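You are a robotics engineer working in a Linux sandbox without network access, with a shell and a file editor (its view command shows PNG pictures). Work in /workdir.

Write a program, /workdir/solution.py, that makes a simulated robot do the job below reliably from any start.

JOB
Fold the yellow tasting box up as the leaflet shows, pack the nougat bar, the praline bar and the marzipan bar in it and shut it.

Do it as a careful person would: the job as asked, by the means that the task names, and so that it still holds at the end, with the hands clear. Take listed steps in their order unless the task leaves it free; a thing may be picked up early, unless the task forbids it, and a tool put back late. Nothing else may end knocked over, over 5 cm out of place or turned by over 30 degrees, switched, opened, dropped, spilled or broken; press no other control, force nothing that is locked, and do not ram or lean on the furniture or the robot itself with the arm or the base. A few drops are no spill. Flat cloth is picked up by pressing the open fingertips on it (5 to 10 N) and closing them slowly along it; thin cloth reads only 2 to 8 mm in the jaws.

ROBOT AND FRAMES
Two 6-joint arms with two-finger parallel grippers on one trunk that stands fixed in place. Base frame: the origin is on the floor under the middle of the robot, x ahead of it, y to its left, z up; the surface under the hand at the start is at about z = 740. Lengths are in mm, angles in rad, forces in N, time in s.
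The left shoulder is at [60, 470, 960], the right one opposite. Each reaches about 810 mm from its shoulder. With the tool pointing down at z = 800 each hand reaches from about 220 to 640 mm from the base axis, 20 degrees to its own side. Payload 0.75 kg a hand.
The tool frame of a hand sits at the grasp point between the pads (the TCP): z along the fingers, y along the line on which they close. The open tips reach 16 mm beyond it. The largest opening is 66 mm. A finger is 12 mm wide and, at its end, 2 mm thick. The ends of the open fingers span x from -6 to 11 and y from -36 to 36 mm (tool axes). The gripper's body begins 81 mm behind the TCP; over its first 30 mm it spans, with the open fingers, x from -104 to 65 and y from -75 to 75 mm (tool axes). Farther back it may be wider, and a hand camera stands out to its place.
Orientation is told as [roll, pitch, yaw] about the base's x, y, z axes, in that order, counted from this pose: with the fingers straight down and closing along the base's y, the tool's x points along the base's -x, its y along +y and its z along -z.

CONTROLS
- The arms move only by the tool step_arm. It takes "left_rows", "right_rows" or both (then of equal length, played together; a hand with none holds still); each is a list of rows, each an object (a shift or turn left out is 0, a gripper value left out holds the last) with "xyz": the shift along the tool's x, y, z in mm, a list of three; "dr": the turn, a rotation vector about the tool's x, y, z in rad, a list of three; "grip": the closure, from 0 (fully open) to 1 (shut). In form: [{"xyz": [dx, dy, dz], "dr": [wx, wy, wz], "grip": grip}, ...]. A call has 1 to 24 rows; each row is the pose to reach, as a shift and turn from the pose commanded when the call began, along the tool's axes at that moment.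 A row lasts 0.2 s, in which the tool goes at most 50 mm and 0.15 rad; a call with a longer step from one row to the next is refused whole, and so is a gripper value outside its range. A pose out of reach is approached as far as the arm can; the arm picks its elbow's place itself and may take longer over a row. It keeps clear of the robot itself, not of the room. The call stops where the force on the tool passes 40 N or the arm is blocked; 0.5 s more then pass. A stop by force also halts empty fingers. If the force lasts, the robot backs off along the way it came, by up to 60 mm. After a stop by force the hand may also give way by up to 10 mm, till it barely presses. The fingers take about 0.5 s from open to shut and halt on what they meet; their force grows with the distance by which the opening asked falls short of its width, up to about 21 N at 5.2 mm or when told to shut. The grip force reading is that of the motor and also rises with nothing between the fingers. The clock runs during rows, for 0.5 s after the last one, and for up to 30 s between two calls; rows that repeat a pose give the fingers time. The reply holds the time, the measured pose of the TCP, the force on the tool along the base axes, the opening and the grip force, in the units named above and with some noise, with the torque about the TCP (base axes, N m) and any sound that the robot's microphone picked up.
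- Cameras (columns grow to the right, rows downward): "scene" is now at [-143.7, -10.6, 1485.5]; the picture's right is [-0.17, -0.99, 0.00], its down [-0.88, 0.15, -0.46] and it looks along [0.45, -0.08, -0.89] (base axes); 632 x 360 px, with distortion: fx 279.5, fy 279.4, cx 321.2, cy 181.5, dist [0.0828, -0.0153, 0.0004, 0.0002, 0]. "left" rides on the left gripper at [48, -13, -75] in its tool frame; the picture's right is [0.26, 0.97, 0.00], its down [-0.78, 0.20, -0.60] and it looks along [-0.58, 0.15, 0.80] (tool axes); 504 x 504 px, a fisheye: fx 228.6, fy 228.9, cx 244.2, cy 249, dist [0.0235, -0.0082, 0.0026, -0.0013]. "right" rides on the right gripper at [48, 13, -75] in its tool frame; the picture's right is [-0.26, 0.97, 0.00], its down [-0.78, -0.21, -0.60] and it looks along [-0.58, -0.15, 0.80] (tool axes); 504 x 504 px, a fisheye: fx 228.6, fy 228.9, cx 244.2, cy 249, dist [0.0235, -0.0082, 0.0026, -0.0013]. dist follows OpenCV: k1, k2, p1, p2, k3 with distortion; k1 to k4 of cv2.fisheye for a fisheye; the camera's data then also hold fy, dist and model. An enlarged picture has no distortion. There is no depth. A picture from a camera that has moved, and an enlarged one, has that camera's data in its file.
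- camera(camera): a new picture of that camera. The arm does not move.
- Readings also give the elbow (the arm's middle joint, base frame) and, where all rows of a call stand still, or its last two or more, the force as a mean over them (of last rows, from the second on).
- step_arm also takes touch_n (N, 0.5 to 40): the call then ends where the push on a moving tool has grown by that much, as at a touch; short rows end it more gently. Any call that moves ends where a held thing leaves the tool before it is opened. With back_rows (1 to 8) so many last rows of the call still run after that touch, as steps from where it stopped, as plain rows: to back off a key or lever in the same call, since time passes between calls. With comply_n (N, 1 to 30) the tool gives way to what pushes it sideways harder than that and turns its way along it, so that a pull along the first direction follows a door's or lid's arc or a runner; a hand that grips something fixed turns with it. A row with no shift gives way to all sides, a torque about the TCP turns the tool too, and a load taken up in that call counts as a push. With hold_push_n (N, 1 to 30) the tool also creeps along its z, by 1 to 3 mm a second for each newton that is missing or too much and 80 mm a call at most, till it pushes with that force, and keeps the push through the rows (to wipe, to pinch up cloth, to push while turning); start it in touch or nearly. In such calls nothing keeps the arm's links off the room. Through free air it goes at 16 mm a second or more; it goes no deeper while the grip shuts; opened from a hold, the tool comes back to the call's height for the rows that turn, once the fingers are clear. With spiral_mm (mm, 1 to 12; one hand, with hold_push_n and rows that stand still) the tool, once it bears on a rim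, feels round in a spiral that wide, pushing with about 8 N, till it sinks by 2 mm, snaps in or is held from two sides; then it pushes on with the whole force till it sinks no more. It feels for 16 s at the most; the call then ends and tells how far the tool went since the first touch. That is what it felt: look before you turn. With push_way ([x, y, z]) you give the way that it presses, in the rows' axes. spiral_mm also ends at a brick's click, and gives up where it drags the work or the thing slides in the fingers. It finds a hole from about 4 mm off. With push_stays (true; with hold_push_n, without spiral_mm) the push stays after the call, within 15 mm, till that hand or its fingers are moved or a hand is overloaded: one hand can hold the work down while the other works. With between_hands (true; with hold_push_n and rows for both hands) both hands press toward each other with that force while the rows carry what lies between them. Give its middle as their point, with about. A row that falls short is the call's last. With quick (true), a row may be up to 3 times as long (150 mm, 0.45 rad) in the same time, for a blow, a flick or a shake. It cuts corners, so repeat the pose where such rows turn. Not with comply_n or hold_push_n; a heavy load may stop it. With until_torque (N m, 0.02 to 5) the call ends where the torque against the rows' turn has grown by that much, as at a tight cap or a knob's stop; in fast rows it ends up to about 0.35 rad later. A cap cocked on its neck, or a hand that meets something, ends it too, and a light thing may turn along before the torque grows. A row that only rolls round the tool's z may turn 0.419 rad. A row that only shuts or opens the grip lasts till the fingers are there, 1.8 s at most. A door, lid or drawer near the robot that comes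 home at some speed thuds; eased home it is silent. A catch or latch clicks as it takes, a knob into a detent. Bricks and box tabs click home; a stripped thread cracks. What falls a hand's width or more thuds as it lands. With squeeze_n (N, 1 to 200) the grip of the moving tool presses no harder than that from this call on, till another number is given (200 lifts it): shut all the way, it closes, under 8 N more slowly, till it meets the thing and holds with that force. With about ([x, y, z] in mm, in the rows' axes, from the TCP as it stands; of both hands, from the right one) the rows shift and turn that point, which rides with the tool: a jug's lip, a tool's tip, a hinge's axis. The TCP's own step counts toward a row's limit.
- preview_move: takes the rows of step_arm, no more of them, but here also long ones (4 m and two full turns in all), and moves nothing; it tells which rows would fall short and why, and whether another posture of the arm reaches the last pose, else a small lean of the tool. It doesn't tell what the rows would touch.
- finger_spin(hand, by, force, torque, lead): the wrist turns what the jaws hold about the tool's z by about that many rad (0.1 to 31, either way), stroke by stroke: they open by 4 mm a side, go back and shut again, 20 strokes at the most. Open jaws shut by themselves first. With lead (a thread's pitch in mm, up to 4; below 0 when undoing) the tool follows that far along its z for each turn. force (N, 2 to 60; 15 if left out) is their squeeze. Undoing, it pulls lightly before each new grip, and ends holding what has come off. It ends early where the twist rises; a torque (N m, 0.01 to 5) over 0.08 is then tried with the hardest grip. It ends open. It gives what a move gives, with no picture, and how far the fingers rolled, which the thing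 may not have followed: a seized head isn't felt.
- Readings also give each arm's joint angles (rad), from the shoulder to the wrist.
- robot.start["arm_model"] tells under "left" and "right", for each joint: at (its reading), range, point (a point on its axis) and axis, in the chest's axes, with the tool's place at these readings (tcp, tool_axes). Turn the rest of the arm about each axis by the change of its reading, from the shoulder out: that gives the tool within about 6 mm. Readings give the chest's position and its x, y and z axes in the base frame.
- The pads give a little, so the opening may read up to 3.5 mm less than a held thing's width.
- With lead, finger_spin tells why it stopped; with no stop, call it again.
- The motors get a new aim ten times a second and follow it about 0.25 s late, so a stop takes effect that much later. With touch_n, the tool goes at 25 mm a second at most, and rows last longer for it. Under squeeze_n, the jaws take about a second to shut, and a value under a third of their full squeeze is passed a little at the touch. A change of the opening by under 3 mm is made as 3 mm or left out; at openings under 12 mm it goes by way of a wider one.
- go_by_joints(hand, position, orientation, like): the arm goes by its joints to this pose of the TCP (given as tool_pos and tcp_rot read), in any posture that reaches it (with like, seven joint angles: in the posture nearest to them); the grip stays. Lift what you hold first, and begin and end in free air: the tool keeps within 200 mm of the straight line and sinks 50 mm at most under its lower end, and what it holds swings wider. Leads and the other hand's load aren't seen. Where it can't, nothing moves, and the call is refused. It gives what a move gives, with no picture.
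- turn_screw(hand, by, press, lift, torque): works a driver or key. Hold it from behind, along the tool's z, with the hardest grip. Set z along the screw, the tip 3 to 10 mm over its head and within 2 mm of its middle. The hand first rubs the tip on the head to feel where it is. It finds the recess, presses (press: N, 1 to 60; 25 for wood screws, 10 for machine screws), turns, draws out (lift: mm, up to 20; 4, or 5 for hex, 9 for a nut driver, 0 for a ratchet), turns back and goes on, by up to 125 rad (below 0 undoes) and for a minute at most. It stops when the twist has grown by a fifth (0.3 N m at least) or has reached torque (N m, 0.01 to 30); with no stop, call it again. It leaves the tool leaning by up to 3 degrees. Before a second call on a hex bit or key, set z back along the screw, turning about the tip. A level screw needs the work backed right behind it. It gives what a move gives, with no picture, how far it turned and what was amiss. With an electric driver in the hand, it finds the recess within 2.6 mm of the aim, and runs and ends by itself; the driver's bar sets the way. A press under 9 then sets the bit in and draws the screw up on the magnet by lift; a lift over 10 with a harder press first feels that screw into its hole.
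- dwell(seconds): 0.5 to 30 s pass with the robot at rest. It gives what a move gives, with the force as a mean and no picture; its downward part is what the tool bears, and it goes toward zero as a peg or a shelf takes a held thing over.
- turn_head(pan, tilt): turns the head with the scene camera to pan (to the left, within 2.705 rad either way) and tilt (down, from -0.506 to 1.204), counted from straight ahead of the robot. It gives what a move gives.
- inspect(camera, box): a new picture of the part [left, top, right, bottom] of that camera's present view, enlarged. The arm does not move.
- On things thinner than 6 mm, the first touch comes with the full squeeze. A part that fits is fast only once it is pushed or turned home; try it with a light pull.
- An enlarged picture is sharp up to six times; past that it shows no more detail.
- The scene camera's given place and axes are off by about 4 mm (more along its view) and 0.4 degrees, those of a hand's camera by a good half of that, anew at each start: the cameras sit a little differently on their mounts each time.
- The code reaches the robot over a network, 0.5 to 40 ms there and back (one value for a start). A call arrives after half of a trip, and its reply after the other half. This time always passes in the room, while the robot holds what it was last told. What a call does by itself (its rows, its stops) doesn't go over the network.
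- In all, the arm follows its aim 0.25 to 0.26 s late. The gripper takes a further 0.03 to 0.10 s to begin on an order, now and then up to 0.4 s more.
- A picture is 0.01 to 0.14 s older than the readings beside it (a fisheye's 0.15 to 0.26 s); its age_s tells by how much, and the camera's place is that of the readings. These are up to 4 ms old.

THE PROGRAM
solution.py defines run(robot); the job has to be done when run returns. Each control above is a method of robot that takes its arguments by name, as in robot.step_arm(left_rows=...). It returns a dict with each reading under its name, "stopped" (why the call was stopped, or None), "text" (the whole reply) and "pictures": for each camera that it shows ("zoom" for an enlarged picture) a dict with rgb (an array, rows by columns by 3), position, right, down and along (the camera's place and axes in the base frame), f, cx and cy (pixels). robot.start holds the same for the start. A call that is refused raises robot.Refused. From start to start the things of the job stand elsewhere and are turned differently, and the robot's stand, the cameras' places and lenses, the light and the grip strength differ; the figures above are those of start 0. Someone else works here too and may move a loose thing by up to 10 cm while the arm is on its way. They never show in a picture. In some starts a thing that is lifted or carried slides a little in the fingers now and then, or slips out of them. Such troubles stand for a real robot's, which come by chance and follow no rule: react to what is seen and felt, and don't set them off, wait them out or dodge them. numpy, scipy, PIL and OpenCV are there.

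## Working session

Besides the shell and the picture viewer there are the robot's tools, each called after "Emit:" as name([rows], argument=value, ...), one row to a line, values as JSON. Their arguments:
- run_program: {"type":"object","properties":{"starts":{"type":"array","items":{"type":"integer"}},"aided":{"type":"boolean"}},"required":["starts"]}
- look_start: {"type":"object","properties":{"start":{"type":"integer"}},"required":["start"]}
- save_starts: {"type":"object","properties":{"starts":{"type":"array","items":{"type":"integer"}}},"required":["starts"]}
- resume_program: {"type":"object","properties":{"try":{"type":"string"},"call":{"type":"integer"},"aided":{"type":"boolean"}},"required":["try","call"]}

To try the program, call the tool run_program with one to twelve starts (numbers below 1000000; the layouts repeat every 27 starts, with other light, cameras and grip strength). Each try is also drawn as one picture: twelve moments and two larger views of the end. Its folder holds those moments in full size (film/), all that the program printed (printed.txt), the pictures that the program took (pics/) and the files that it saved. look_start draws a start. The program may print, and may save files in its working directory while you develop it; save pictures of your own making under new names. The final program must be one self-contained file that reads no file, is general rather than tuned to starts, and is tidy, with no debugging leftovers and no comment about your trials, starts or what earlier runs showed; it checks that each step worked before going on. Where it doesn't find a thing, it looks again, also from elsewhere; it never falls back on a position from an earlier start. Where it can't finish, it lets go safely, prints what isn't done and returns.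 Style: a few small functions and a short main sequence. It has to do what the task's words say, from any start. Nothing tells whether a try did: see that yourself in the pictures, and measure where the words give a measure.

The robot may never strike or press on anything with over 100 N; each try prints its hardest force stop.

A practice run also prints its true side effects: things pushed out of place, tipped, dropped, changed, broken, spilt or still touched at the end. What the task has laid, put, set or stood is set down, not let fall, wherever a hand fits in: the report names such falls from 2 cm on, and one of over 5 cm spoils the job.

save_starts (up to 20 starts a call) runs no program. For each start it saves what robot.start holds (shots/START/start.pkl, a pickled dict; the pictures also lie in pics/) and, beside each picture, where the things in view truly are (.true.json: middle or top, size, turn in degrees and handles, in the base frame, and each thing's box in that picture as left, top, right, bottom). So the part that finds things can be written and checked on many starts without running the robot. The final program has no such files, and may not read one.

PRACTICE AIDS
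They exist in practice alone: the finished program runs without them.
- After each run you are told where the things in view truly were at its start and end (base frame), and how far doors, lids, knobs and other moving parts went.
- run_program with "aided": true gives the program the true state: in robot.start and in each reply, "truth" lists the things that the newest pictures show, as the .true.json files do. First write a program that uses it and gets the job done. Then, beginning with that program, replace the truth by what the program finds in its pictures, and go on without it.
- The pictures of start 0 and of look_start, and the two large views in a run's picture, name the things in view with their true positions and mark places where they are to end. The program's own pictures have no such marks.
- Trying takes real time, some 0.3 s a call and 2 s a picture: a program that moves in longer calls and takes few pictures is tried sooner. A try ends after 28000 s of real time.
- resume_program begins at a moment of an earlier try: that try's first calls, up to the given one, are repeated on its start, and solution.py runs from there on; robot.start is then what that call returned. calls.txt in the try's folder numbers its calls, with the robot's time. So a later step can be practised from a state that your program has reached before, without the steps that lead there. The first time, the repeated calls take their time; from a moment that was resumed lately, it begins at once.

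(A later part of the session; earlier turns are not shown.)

```bash
cd /workdir && cat src/f_fold.py
```

```text
# ---------------------------------------------------------------- handling the box

# Places near the rim of the flat blank on which a fingertip may press.
RIM = np.array([*product((-100, 100), range(-75, 76, 25), [2]), *product((-90, 90), (145, 175), [2]),
                *product(range(-60, 61, 20), (-85, 195), [2])])


def park(*arms):
    """Lifts the hands together and takes them out of the scene camera's way."""
    rig, homes = arms[0].rig, {arm: hand_pose([300, -400 * arm.side, 980], -Z, Y) for arm in arms}
    for aside in 0, 12, 24, 24:
        low, paths = min(arm.aim()[2, 3] for arm in arms) - TABLE, {}
        for arm in arms:
            here = arm.aim()
            lift = np.clip(TABLE + 200 - here[2, 3], 0, max(0, 90 - low)) * Z
            away = unit(([420, -300 * arm.side, 0] - here[:3, 3]) * [1, 1, 0])
            paths[arm] = arm.line([here] * (aside == 0) + [shift(lift + aside * away) @ here], 120)
        try:
            rig.play(paths)
            require(max(arm.lag() for arm in arms) < 25, "a hand is caught")
            rig.play({arm: arm.swing(home) for arm, home in homes.items()})
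            break
        except Trouble:
            for arm in arms:
                arm.take_readings()
    for arm in arms:
        if arm.unsure:
            arm.set_command()


def approach(arm, pose, gap):
    arm.travel(pose, gap, rest=1)
    look(arm)


def offset(box, goal):
    """How far the box is from a pose, in mm and in degrees."""
    return np.linalg.norm(goal[:2, 3] - box.pose[:2, 3]), np.degrees(rotvec(goal @ inv(box.pose))[2])


def follow_rim(arm, ways, angle):
    """The place on the moving blank's rim that suits the arm best and the hand's poses on it, or None."""
    points = np.array([apply(way, RIM) for way in ways])
    stretch = np.linalg.norm(points[..., :2] - [280, -550 * arm.side], axis=2)
    for best in (stretch + 3 * np.maximum(abs(points[..., 0] - 395) - 80, 0)).max(0).argsort()[:6]:
        poses = [shift(point) @ spin(Z, a + abs(angle) / 3 * arm.side) @ hand_pose(0 * Z, lean(23, 90 * arm.side), Y)
                 for point, a in zip(points[:, best], np.linspace(-angle / 2, angle / 2, len(ways)))]
        if within_reach(np.array([solve(arm.side, pose) for pose in poses])):
            return RIM[best], poses
    return None


def shove(rig, goal):
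    """Slides the flat blank to a pose under the fingertips, turning it 65 degrees at most.

    The height at which they touch it corrects each camera's distance from its fingertips.
    """
    box, paths = rig.box, {}
    step = apply(goal, MIDDLE) - apply(box.pose, MIDDLE)
    angle = np.clip(offset(box, goal)[1], -65, 65) * (np.linalg.norm(step) < 60)
    ways = [shift(t * step) @ box.pose @ spin(Z, t * angle, MIDDLE)
            for t in np.linspace(0, 1, 3 + int(np.linalg.norm(step) / 12 + abs(angle) / 5))]
    tracks = {arm: track for arm in rig.arms if (track := follow_rim(arm, ways, angle))}
    require(tracks, "the blank is out of reach")
    for arm, (spot, poses) in tracks.items():
        approach(arm, shift(55 * Z) @ poses[0], 0)
        poses[0][:3, 3] = apply(box.pose, spot)
    rig.play({arm: arm.line([shift(9 * Z) @ poses[0]]) for arm, (_, poses) in tracks.items()})
    rig.play({arm: arm.line(poses[:1], 25, -11 * Z) for arm, (_, poses) in tracks.items()})
    for arm, (_, poses) in tracks.items():
        arm.mount[:3, 3] *= 1 + 0.006 * np.clip(arm.pose()[2, 3] - ON_CARD, -8, 8)
        steps = np.diff(poses, axis=0)[:, :3, 3]
        paths[arm] = [arm.line([pose], forces=2.5 * step / (np.linalg.norm(step) + 2) - 11 * Z)[-1]
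                      for pose, step in zip(poses[1:], steps)]
    rig.play(paths)
    box.pose = ways[-1]


def take_box(rig):
    """Pinches the locked front wall or, before that, a side; gives the arm."""
    box = rig.box
    if box.locked:
        arm, grip = rig.right, hand_pose([0, -58, 17], -Z - 0.2 * X, -Y)
    else:
        arm = rig.left if box.angles["left side"] > 60 else rig.right
        grip = hand_pose([83 * arm.side, -25, 19], -Z, -X)
    approach(arm, shift(70 * Z) @ box.pose @ grip, 36)
    arm.move(box.pose @ grip)
    arm.jaws(0, rows=6, squeeze_n=8)
    require(1 < arm.gap() < 13, "the wall is not in the hand")
    return arm


def release(arm):
    arm.jaws(arm.gap() + 22, squeeze_n=200)
    arm.rise(80)


def rock_back(rig):
    """Rocks the box from its lid back onto its base, by the inside of the front wall."""
    def at(angle):
        return hand_pose(apply(rig.box.pose @ spin(X, angle, crease("back wall")[0]), 162 * Y), lean(25, 90), Y)

    approach(rig.right, shift(40 * Z) @ at(90), 0)
    rig.right.move(*map(at, range(100, 156, 11)), speed=40, rest=3)
    rig.box.lid_down = False


def slide(rig, goal):
    """Takes a step toward a pose: the box is put on its base, or moved flat, or moved by a wall."""
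    box = rig.box
    if box.lid_down:
        rock_back(rig)
    elif box.angles["right side"] < 60:
        shove(rig, goal)
    else:
        arm = take_box(rig)
        arm.move(*[between(box.pose, goal, t) @ inv(box.pose) @ arm.aim() for t in np.linspace(0, 1, 6)], speed=60)
        arm.settle()
        box.pose = goal
        release(arm)


def hold(arm, x, y, tilt=30, force=17, propped=False):
    """Presses the box onto the table with the shut fingertips; while it is propped up, a look would mislead."""
    at = arm.rig.box.hands(lean(tilt, 90 + 90 * arm.side), -X)
    arm.travel(at(x, y, 65), 0, rest=1)
    if not propped:
        look(arm)
    arm.move(at(x, y, 12), at(x, y, 2))
    arm.press(-force * Z)


class Finger:
    """The outer finger of an open hand, placed by its tip's distance out from a crease and its height."""

    def __init__(self, arm, name, tilt=48, along=0):
        point, axis = crease(name)
        self.arm, self.box, self.name, self.tilt = arm, arm.rig.box, name, tilt
        self.origin, self.out = point * [1, 1, 0] + along * axis, np.cross(Z, axis)
        self.flip = -1 if self.out[0] > 0.5 else 1

    def part(self, gap=66):
        return (gap / 2 + 0.5) * self.flip * Y

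    def at(self, distance, height, gap=66):
        at = self.box.hands(-self.vector(90 - self.tilt), self.flip * self.out, self.part(gap))
        return at(self.origin + distance * self.out + height * Z)

    def place(self):
        """The tip's distance and height as they are."""
        tip = apply(inv(self.box.pose) @ self.arm.pose(), self.part()) - self.origin
        return tip @ self.out, tip[2]

    def vector(self, degrees):
        return np.cos(np.radians(degrees)) * self.out + np.sin(np.radians(degrees)) * Z

    def behind(self, degrees, radius, gap=66):
        """The pose in which the tip touches the back of a panel that is folded so far."""
        point = radius * self.vector(degrees) + CARD / 2 * (Z + self.vector(degrees - 90))
        return self.at(point @ self.out, point[2], gap)

    def move(self, poses, forces=((0, 0, 0),), speed=50):
        """Goes through the poses, pushing with forces that are given in the box's frame."""
        self.arm.move(*poses, forces=[self.box.way(force) for force in forces], part=self.part(), speed=speed)

    def land(self, distance):
        """Comes down close over the table and looks."""
        self.arm.travel(self.at(distance + 3, 55), 66)
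        self.arm.move(self.at(distance, 13), rest=1)
        look(self.arm)

    def feel_table(self, distance):
        """Comes down gently; gives the height at which the tip rests."""
        self.move([self.at(distance, -1)], speed=15)
        return self.place()[1]

    def slide_under(self, distance, height):
        """Goes in level and clear of the table, on which the leaning finger would jam."""
        self.move([self.at(self.place()[0], height), self.at(distance, height)], speed=25)
        self.arm.settle()

    def pry(self, edge, lever, angles):
        """Lifts flat card by the tip's friction on its edge, round a hinge that is `lever` away."""
        self.land(edge + 10)
        self.move([self.at(edge, self.feel_table(edge + 6) - 2.5)], [-3 * self.out], 20)
        self.move([self.at(edge, 5)], [-3 * self.out], 6)
        require(self.place()[0] < edge + 4, "the finger has not reached the card")
        arc = [(lever - 1) * self.vector(a) for a in angles]
        self.move([self.at(edge - lever + p @ self.out, 1 + p[2]) for p in arc],
                  [0.7 * self.vector(a + 90) - 3 * self.vector(a) for a in angles], 60)

    def sweep(self, top, radius, seconds):
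        """Bends the panel that lies on the finger to `top` degrees and holds it there, so that it keeps a bend."""
        for force in 4, 7, 10, 13:
            self.move([self.at(radius - 4, 15)], [force * Z])
            if self.place()[1] > 11:
                break
        self.arm.track([self.at(radius - 4, 14, gap) for gap in (52, 38, 24)], 3 * Z, (52, 38, 24))
        self.arm.track([self.behind(a, radius, 24) for a in [*range(55, top - 8, 15), top, top]])
        self.arm.rig.call("dwell", seconds=seconds)
        self.box.angles[self.name] = 0.58 * top
        self.arm.move(self.at(-5, radius + 5, 24), self.at(12, 44, 24), self.at(40, 62, 24))


# ---------------------------------------------------------------- folding

# Where the box stands for the steps: with its lid away from the robot, or to the left.
NEAR, ACROSS = on_table(370, 0, -90), on_table(385, -55)
# While the jaws roll the front wall: the inner fingertip's y and z in the box's frame, its push along both, the opening.
ROLL = np.array([(-78, 58, 0, 0, 44), (-63, 61, 0.4, 0, 44), (-51, 56, 0.4, -2, 44), (-44, 47, 0, -4, 44),
                 (-42, 38, -0.5, -5, 44), (-42, 31, -1, -5, 44), (-44, 25, -2, -5, 42), (-47, 20, -2, -4, 36)])
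# While the shut fingers guide the flap in: their tips' y and z and their push along both.
GUIDING = np.array([(-80, 53, 0, 0), (-64, 53, 2, 1), (-54, 51, 2.5, 1), (-47, 49, 2, 0.5), (-46, 48, 2, 0)])
# The angles of the back wall, the lid and the hand, and how far up the lid it pushes.
CLOSING = [(55, 5, 50, 70), (78, 12, 50, 65), (88, 32, 45, 60), (90, 50, 36, 57), (90, 60, 29, 56), (90, 66, 28, 60)]


def fold_side(rig, arm):
    """Folds up the side by that arm. The flat blank is first tipped up, which lets the fingers under."""
    other, name = rig.other(arm), arm.name + " side"
    finger = Finger(arm, name)
    if rig.box.angles[other.name + " side"] < 40:
        hold(other, -103 * arm.side, 0, 18, 13)
        lifter = Finger(arm, name, 18)
        lifter.pry(37, 200, [*range(4, 52, 6), 52, *range(46, 12, -6)])
        lifter.move([lifter.at(55, 55)])
        arm.travel(finger.at(55, 55))
        finger.move([finger.at(50, 10)], speed=80)
        finger.slide_under(26, 7)
        other.rise(35)
        hold(other, -38 * arm.side, 20, 25, propped=True)
        rig.box.angles.update({name: 11, other.name + " side": 15})
        look(arm, 8)
    else:
        hold(other, -38 * arm.side, 20)
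        finger.land(50)
        finger.slide_under(24, finger.feel_table(48) + 2.5)
    finger.sweep(141, 27, 15)


def fold_ear(rig, arm, end):
    """Pinches an ear from above and twists it far in; end is -1 at the front and 1 at the back."""
    box, side, name = rig.box, arm.name + " side", f"{arm.name} {'front' if end < 0 else 'back'} ear"

    def at(angle, flip, height=99):
        point = [arm.side * height, end * (92 - 0.21 * (height - 99)), CARD / 2]
        return (box.frames()[side] @ spin(crease(name)[1], angle, crease(name)[0])
                @ hand_pose(point, [-arm.side, 0.21 * end, 0], flip * Z))

    def twists(first, last, flip):
        return [a for a in np.linspace(first, last, 40) if leeway(solve(arm.side, at(a, flip)) - arm.error) > 0.05]

    hold(rig.other(arm), -38 * arm.side, -20 * end)
    flip = max((1, -1), key=lambda f: len(twists(0, 165, f)))
    require(len(twists(0, 165, flip)) > 35, f"the {name} is out of reach")
    angles = twists(box.angles[name], 165, flip)
    approach(arm, at(angles[0], flip, 140), 30)
    arm.move(at(angles[0], flip))
    arm.jaws(0, squeeze_n=200)
    require(1 < arm.gap() < 6, f"the {name} is not in the hand")
    box.angles.update({side: 86, name: 84})
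    arm.move(*[at(a, flip) for a in np.linspace(angles[0], angles[-1], 9)[1:]], speed=100, rest=10)
    box.angles[side] = 90
    arm.move(*[at(a, flip) for a in np.linspace(angles[-1], 88, 5)[1:]], speed=100)
    arm.jaws(20)
    arm.move(at(88, flip, 150))
    box.angles[side] = 83


def front_place(arm):
    """The place at which the hand just fits between the robot and the flat front wall."""
    pose = hand_pose([290, 0, TABLE], lean(35, 0), -X)
    read = links(arm.side, solve(arm.side, pose) - arm.error)[-1]
    return on_table(419 + apply(pose - read, BODY[0])[0], 0, -90)


def raise_front(rig):
    """Lifts the box by a side to get a finger under the front wall, and bends that up."""
    left, finger = take_box(rig), Finger(rig.right, "front wall", 18, 12)
    finger.land(88)
    held = left.aim()
    left.move(shift(33 * Z) @ held)
    finger.move([finger.at(85, 6)], speed=25)
    finger.tilt = 35
    finger.move([finger.at(66, 3.5)], speed=35)
    left.move(shift(12 * Z) @ held)
    release(left)
    hold(left, -25, 25, propped=True)
    finger.tilt = 33
    arc = ((8, 55), (16, 38), (35, 29), (55, 27), (75, 27), (97, 27))
    finger.move([finger.behind(*step) for step in arc],
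                [2.2 * finger.vector(a + 90) - np.cos(np.radians(a)) * finger.out for a, _ in arc])
    rig.call("dwell", seconds=1)
    finger.move([finger.at(20, 25), finger.at(62, 22)], speed=80)
    rig.box.angles.update({"front wall": 48, "wall top": 5})


def face_front(rig, most):
    """Measures the front wall and the inner wall with the right hand's camera, which sees them from the end."""
    rig.right.travel(rig.box.hands(-Z - 0.36 * X, -Y)(45, -40, 100), 40, rest=1)
    look(rig.right, ranges={"front wall": range(20, 95, 2), "inner wall": range(0, most, 8)})


def bend_inner_wall(rig):
    """Pinches the inner wall above its crease and bends it inward, so that it will hook over the ears."""
    box, right = rig.box, rig.right

    def at(wall, inner, reach=9):
        point = [45, -61.5, CARD / 2] + 43 * lean(90 + wall, -90) + reach * lean(90 + inner, -90)
        return box.hands(lean(90 - max(inner, 65), 90) - 0.36 * X, -Y)(point)

    hold(rig.left, -25, 25)
    face_front(rig, 70)
    if box.angles["inner wall"] < 25:
        angles = box.angles["front wall"], box.angles["front wall"] + box.angles["wall top"] + box.angles["inner wall"]
        right.move(shift(20 * Z) @ at(*angles, 59), at(*angles, 54), at(*angles))
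        right.settle()
        right.jaws(0, squeeze_n=200)
        require(1 < right.gap() < 6, "the inner wall is not in the hand")
        right.move(at(45, 85), at(40, 105), at(34, 126), forces=[-5 * Z, -8 * Z, -8 * Z], speed=50, rest=10)
        right.move(at(48, 100))
        right.jaws(30)
        right.move(at(48, 100, 54))
        box.angles.update({"front wall": 43, "inner wall": 47})
        face_front(rig, 70)
    require(box.angles["inner wall"] >= 25, "the inner wall does not stay bent")


def hold_front(arm, x=0, y=-49, heading=90):
    """Lays the broad side of the shut fingers on the front wall, with the tips beyond it."""
    at = arm.rig.box.hands(lean(62, heading), -lean(90, heading))
    approach(arm, at([x, y, 80] - 30 * lean(90, heading)), 0)
    arm.move(at(x, y, 52), at(x, y, 42))
    arm.settle()


def roll_front(rig):
    """Rolls the inner wall over the ears between the jaws, and keeps it pinched."""
    box, right, at = rig.box, rig.right, rig.box.hands(-Z - 0.2 * X, -Y)
    hold(rig.left, -25, 25)
    face_front(rig, 165)
    if box.angles["front wall"] < 75:
        right.move(at(45, -132, 95), at(45, -129, 58), gaps=44)
        right.track([at(45, y - gap / 2, z) for y, z, _, _, gap in ROLL], [box.way(0, *f) for f in ROLL[:, 2:4]], ROLL[:, 4])
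    else:
        right.move(at(45, -54, 60), at(45, -54, 20))
    for number, height in enumerate((16, 9, 13, 9)):
        right.move(at(45, -55, height + 3), at(45, -57, height), forces=-2 * Z, gaps=[22, 0], rest=6)
        if number and right.gap() < 10.5:
            break
    require(6 < right.gap() < 18, "the inner wall has not come down")
    box.angles.update({**LOCKED, "wall top": 70, "inner wall": 110})


def lock_front(rig):
    """While the right hand pinches the rolled wall, the left presses on it till its tabs click."""
    box, left, clicks = rig.box, rig.left, rig.clicks
    roll_front(rig)
    left.move(left.aim(), left.aim() @ shift(-70 * Z), shift(0, 90, 20) @ left.aim() @ shift(-70 * Z), speed=120)
    left.travel(box.hands(lean(62, 12), -X)(-170, -70, 85))
    hold_front(left, -52, -47, 12)
    for force, squeeze in (14, 8), (17, 4), (2, 200), (18, 200), (21, 3):
        rig.right.jaws(0, squeeze_n=squeeze)
        left.press(box.way(0, force / 12, -force))
        if rig.clicks > clicks:
            break
    require(rig.clicks > clicks, "the tabs have not clicked")
    box.angles.update(LOCKED)
    box.locked = True
    rig.right.jaws(36, squeeze_n=200)


def bend_on_lid(rig, arm, name, top, spot, heading):
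    """Bends a wing or the flap, while the other hand has rocked the box onto its lid and presses that down."""
    box, other, finger = rig.box, rig.other(arm), Finger(arm, name)
    at = box.hands(lean(33, heading), lean(90, heading) * (1 if heading > 135 else -1))

    def arc(first, last):
        return [at(apply(spin(X, a, crease("back wall")[0]), [*spot, 2])) for a in np.linspace(first, last, 5)]

    arm.travel(finger.at(84, 55), 66)
    approach(other, arc(70, 13)[0], 0)
    other.move(*arc(70, 13), speed=50)
    finger.move([finger.at(80, 13), finger.at(30, 13), finger.at(12, 5)])
    arm.settle()
    other.move(*arc(13, 0), speed=50)
    other.press(-14 * Z)
    box.lid_down, box.angles[name] = True, max(box.angles[name], 24)
    look(arm, 10)
    finger.move([finger.at(14, 1)], [-Z])
    finger.sweep(top, 22, 5)


def on_lid(wall, lid, reach=85, off=0):
    """A point on the lid's outer face and the way to push there, both in the box's frame."""
    shape = Box(np.eye(4))
    shape.angles.update({"back wall": wall, "lid": lid})
    frame = shape.frames()["lid"]
    return apply(frame, [0, 99.7 + reach, -off]), frame[:3, 2]


def raise_back(rig):
    """Tips the tray to get the left hand under the lid, and pushes the back wall upright by the lid."""
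    box, left, right, at = rig.box, rig.left, take_box(rig), rig.box.hands(lean(50, -90), Y)
    points, ways = zip(*[on_lid(wall, wall / 20, 70) for wall in (30, 45, 60, 75, 88)])
    approach(left, at(0, 270, 90), 0)
    held = right.aim()
    right.move(box.pose @ spin(X, 14, -63 * Y) @ inv(box.pose) @ held)
    left.move(at(0, 260, 20), at(0, 218, 20))
    right.move(held)
    right.jaws(0, squeeze_n=200)
    right.press(box.way(0, 2, -10))
    left.move(at(0, 195, 25), *[at(p) for p in points], forces=[0 * Z] + [2 * box.way(w) for w in ways], speed=70, rest=5)
    left.move(*[at(p) for p in points[:1:-1]], at(on_lid(45, 0, off=35)[0]), at(0, 240, 120))
    box.angles.update({"back wall": 39, "lid": 2})
    release(right)


def shut_lid(rig):
    """The left hand brings the lid over and backs the box; the right guides the flap in behind the front wall."""
    box, left, right = rig.box, rig.left, rig.right
    guide = box.hands(lean(24, 90), Y, 1.7 * Y)

    def pusher(wall, lid, tilt, reach, off=0):
        return box.hands(lean(tilt, -90), Y, -33 * Y)(on_lid(wall, lid, reach, off)[0])

    def push(steps, wall, lid):
        left.move(*[pusher(*step) for step in steps], part=-33 * Y, speed=60, rest=1,
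                  forces=[2.5 * box.way(on_lid(*step[:2])[1]) for step in steps])
        box.angles.update({"back wall": wall, "lid": lid})

    hold_front(right)
    right.press(box.way(0, 4, -14))
    approach(left, box.hands(lean(50, -90), Y)(0, 270, 90), 66)
    left.move(pusher(30, 0, 50, 130, 15), pusher(35, 0, 50, 75, 10))
    push(CLOSING[:3], 87, 35)
    look(left)
    push(CLOSING[3:], 90, 67)
    right.move(right.aim(), shift(10 * Z) @ right.aim() @ shift(-40 * Z), shift(box.way(0, -95, 80)) @ right.aim())
    right.travel(guide(0, -150, 90))
    right.move(guide(0, -92, 53), rest=1)
    look(right)
    right.track([guide(0, y, z) for y, z in GUIDING[:, :2]], [box.way(0, *force) for force in GUIDING[:, 2:]])
    start = left.aim()
    left.press(box.way(0, -3, -6), 16)
    right.move(guide(0, -60, 49), speed=8)
    right.move(guide(0, -90, 70))
    left.move(shift(-21 * Z) @ start, forces=box.way(0, -1, -7), rest=10)
    box.angles.update({"back wall": 88, "lid": 93, "lid flap": 86})
```

```bash
cd /workdir && cat src/g_bars.py src/h_main.py; cat e_full.py; cat mk.sh
```

```text
# ---------------------------------------------------------------- the bars

def locate_bar(rig, name):
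    """Looks for a bar with the scene camera, then closer, then with the hands' cameras."""
    for y, half in (0, 640), (0, 250), (-350, 330), (350, 330):
        bar = find_bar(scene_view(rig, (450, y, TABLE), half), name)
        if bar is not None:
            return bar
    for arm in rig.right, rig.left:
        for y in 400, 150:
            arm.travel(hand_pose([440, -y * arm.side, 950], -Z, Y), 66, rest=1)
            bar = find_bar(hand_view(arm), name, rise=3)
            park(arm)
            if bar is not None:
                return bar
    raise Trouble(f"the {name} bar is not found")


def plan_carry(rig, bar, goals):
    """The arm, grip and goal with which a bar is carried most upright, or None."""
    leans = [(pitch, roll) for pitch in (0, -12, 12, -24, 24, -36, 36) for roll in (0, -8, 8, -16, 16)]
    for pitch, roll in sorted(leans, key=lambda a: abs(a[0]) + 2.5 * abs(a[1])):
        plans = []
        for arm in rig.left, rig.right:
            for goal in goals if bar[1, 3] * arm.side < 60 else ():
                for flip in 1, -1:
                    grip = shift(11 * Z) @ spin(X, pitch) @ spin(Y, roll) @ hand_pose(0 * Z, -Z, flip * X)
                    poses = [bar, shift(75 * Z) @ bar, goal] + [shift(45 * Z) @ between(bar, goal, t / 9) for t in range(10)]
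                    joints = np.array([solve(arm.side, pose @ grip) for pose in poses])
                    if within_reach(joints):
                        plans.append((np.abs(joints[:, 5]).max() + np.ptp(joints[:, 5]), arm, grip, goal))
        if plans:
            return min(plans, key=lambda plan: plan[0])[1:]
    return None


def carry(arm, pose, speed=80):
    require(28 < arm.gap() < 42, "the bar is not in the hand")
    arm.move(pose, speed=speed, rest=1)


def come_over(arm, name, bar, grip):
    """Brings the hand down to just over a bar, looking at it twice; gives the pose in which it lies."""
    for height in 75, 30:
        arm.move(shift(height * Z) @ bar @ grip, rest=1)
        seen = find_bar(hand_view(arm), name, bar[:2, 3], 30, rise=20)
        require(seen is not None and abs(seen[:3, 0] @ bar[:3, 0]) > 0.95, f"the {name} bar has been moved")
        bar = seen if seen[:3, 0] @ bar[:3, 0] > 0 else seen @ spin(Z, 180)
    return bar


def draw_nearer(rig, name, bar):
    """Draws a bar that lies too far off to be gripped toward the arm, under lightly pressing fingertips."""
    arm = rig.left if bar[1, 3] > 0 else rig.right
    out = unit(bar[:3, 3] - [60, -470 * arm.side, TABLE])
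    grip = inv(bar) @ hand_pose(bar[:3, 3] + 21 * Z, 1.05 * out - Z, arm.side * out)
    arm.travel(shift(75 * Z) @ bar @ grip, 0)
    touch = come_over(arm, name, bar, grip) @ grip
    arm.move(touch, touch, forces=[0 * Z, -3 * Z], speed=25)
    arm.move(shift(-10 * out) @ touch, shift(-120 * out) @ touch, forces=-3 * Z - out, speed=40)


def pick(arm, name, bar, grip, gap=56):
    """Takes a bar gently and lifts it a little; gives the pose in which it lay."""
    arm.travel(shift(75 * Z) @ bar @ grip, 66)
    bar = come_over(arm, name, bar, grip)
    arm.move(shift(14 * Z) @ bar @ grip, bar @ grip, speed=50, gaps=gap)
    arm.settle()
    arm.jaws(0, rows=8, squeeze_n=5)
    carry(arm, shift(26 * Z) @ bar @ grip, 50)
    return bar


def put_down(arm, pose):
    carry(arm, pose, 40)
    arm.jaws(42, squeeze_n=200)
    arm.rise()


def put_aside(rig, name, bar, spot):
    plan = plan_carry(rig, bar, [spot @ spin(Z, yaw) for yaw in range(0, 360, 30)])
    if not plan:
        return draw_nearer(rig, name, bar)
    arm, grip, goal = plan
    goal = shift(0, 0, pick(arm, name, bar, grip)[2, 3] - TABLE) @ goal @ grip
    carry(arm, shift(26 * Z) @ goal)
    put_down(arm, goal)


def lift_over(arm, beside, place):
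    """Carries the bar low to the box's side, looks at the box and takes the bar over the wall."""
    box = arm.rig.box
    carry(arm, box.pose @ shift(23 * Z) @ beside)
    height = arm.pose()[2, 3]
    try:
        look(arm)
    except Trouble:
        put_down(arm, shift(-26 * Z) @ arm.aim())
        raise
    high = box.pose @ shift((47 + max(0, arm.pose()[2, 3] - height)) * Z)
    carry(arm, high @ beside)
    arm.settle()
    carry(arm, high @ place)


def put_in(rig, name, bar, slot):
    """Sets a bar into its place in the box; a far one is first brought nearer."""
    box = rig.box
    plan = plan_carry(rig, bar, [box.pose @ shift(slot, 3, CARD) @ spin(Z, yaw) for yaw in (0, 180)])
    if not plan:
        near = apply(box.pose, [170 * np.sign(slot or -bar[1, 3]), 0, 0])
        return put_aside(rig, name, bar, free_spot(scene_view(rig), near))
    arm, grip, goal = plan
    place, inside = inv(box.pose) @ goal @ grip, packed(box, bar)
    pick(arm, name, bar, grip, 45 if inside else 56)
    if not inside:
        lift_over(arm, shift(135 * arm.side - slot, 0, 0) @ place, place)
    carry(arm, box.pose @ shift(22 * Z) @ place)
    arm.settle()
    put_down(arm, box.pose @ place)


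def packed(box, bar):
    return (np.abs(apply(inv(box.pose) @ bar, BAR)[:, :2] - [0, 3]) < [72, 48]).all()


# ---------------------------------------------------------------- the job

def find_box(rig):
    park(*rig.arms)
    rig.play({arm: arm.swing(hand_pose([420, -130 * arm.side, 860], lean(20, 90 * arm.side), Y)) for arm in rig.arms})
    rig.feel_friction()
    for arm in rig.arms:
        picture = rig.call("camera", camera=arm.name)["pictures"][arm.name]
        arm.mount = find_mount(picture, inv(arm.read_pose()) @ camera_pose(picture), 66)
    park(*rig.arms)
    rig.call("turn_head", pan=0, tilt=0.9)
    rig.scene = rig.call("camera", camera="scene")["pictures"]["scene"]
    rig.box = Box(on_table(450, 0))
    search_box(scene_view(rig), rig.box)
    survey(rig)


def let_go(rig):
    """Eases off, opens the jaws that may hold something and draws the hands back along their fingers."""
    for arm in rig.arms:
        with suppress(Trouble):
            arm.move(arm.pose())
            arm.jaws((arm.gap() + 26) * (arm.gap() > 1.5), squeeze_n=200)
    for arm in rig.arms:
        with suppress(Trouble):
            arm.move(shift(15 * Z) @ arm.aim() @ shift(-30 * Z))


def attempt(rig, action, *arguments):
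    """Runs an action, takes the hands away and tells whether it ran to its end."""
    try:
        action(rig, *arguments)
        return True
    except Trouble as why:
        print(f"{action.__name__}: {why}")
        let_go(rig)
        return False
    finally:
        park(*rig.arms)


def set_out(rig, goal, slack=10):
    """Brings the box to within so many mm of a pose on the table."""
    rig.place = goal
    for _ in range(8):
        distance, angle = offset(rig.box, goal)
        if distance < slack and abs(angle) < 2 + slack / 5 and not rig.box.lid_down:
            return
        attempt(rig, slide, goal)
        survey(rig)
    raise Trouble("the box cannot be brought into place")


def persist(rig, action, *arguments, ranges=None, done=lambda: True):
    """Repeats an action until it has run through and the box, measured anew, shows it done."""
    for slack in 35, 20, 10, 10:
        set_out(rig, rig.place, slack)
        finished = attempt(rig, action, *arguments)
        survey(rig, ranges)
        if finished and done():
            return
    raise Trouble(f"{action.__name__} has failed four times")


def fold(rig, name, least, action, *arguments):
    """Persists until a crease stays folded by at least so many degrees."""
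    persist(rig, action, *arguments, ranges={name: range(0, 116, 3)}, done=lambda: rig.box.angles[name] >= least)


def clear_table(rig):
    """Puts aside the bars that lie where the box will be worked on."""
    for name in WRAPPERS:
        for _ in range(5):
            bar = locate_bar(rig, name)
            if not in_the_way(*apply(bar, BAR).T[:2]).any():
                break
            attempt(rig, put_aside, name, bar, free_spot(scene_view(rig), bar[:3, 3], in_the_way))
        else:
            raise Trouble(f"the {name} bar cannot be put aside")


def make_room(rig, bar):
    """Keeps the box in reach and far enough from a bar that lies beside it for a finger to get between."""
    x, y, _ = apply(inv(rig.box.pose), bar[:3, 3])
    if 75 < abs(x) < 122 and abs(y) < 100:
        set_out(rig, on_table(NEAR[0, 3], bar[1, 3] + 145 * np.sign(x), -90))
    else:
        set_out(rig, rig.place, 30)


def lay_out(rig):
    clear_table(rig)
    set_out(rig, NEAR)
    clear_table(rig)


def fold_sides(rig):
    for arm in rig.right, rig.left:
        fold(rig, arm.name + " side", 76, fold_side, arm)


def fold_ears(rig):
    for arm in rig.left, rig.right:
        for end, name in (-1, "front"), (1, "back"):
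            fold(rig, f"{arm.name} {name} ear", 75, fold_ear, arm, end)


def fold_front(rig):
    set_out(rig, front_place(rig.right))
    fold(rig, "front wall", 30, raise_front)
    persist(rig, bend_inner_wall)
    persist(rig, lock_front)


def fold_back(rig):
    clear_table(rig)
    set_out(rig, ACROSS)
    fold(rig, "back wall", 28, raise_back)


def fold_lid(rig):
    set_out(rig, ACROSS, 20)
    fold(rig, "lid flap", 40, bend_on_lid, rig.left, "lid flap", 95, (0, 162), 90)
    for arm, slack, spot, heading in (rig.left, 10, (30, 156), 165), (rig.right, 20, (14, 156), 28):
        set_out(rig, shift(-8 * X) @ NEAR, slack)
        fold(rig, arm.name + " lid wing", 82, bend_on_lid, arm, arm.name + " lid wing", 155, spot, heading)


def fill(rig):
    """Goes on till each bar has been set down in the box and is seen to lie there."""
    bars, placed = {name: locate_bar(rig, name) for name in WRAPPERS}, {}
    slots = dict(zip(sorted(bars, key=lambda name: bars[name][1, 3]), (45, 0, -45)))
    for number in range(18):
        waiting = [name for name in slots if not (packed(rig.box, bars[name]) and (placed.get(name) or number > 9))]
        if not waiting:
            return
        name = waiting[0]
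        make_room(rig, bars[name])
        placed[name] = attempt(rig, put_in, name, bars[name], slots[name])
        rig.place = NEAR if placed[name] else rig.place
        survey(rig)
        bars = {name: locate_bar(rig, name) for name in WRAPPERS}
    raise Trouble("not all bars are in the box")


def shut(rig):
    set_out(rig, ACROSS)
    persist(rig, shut_lid, ranges={"back wall": range(40, 91, 5), "lid": range(15, 101, 5)},
            done=lambda: rig.box.angles["lid"] >= 85)


STEPS = find_box, lay_out, fold_sides, fold_ears, fold_front, fold_back, fold_lid, fill, shut


def run(robot):
    rig = Rig(robot)
    for number, step in enumerate(STEPS):
        try:
            step(rig)
        except Trouble as why:
            let_go(rig)
            with suppress(Trouble):
                park(*rig.arms)
            print(f"Stopped: {why}. Not done: {', '.join(s.__name__.replace('_', ' ') for s in STEPS[number:])}.")
            return
    print("The box is folded, packed and shut.")
def experiment(robot):
    VERB[0]=1; FAILS[0]=7; steps(Rig(robot),0,9)
#!/bin/sh
cd /workdir; cat src/*.py dev.py $EXTRA e.py > solution.py; python3 chk.py
```

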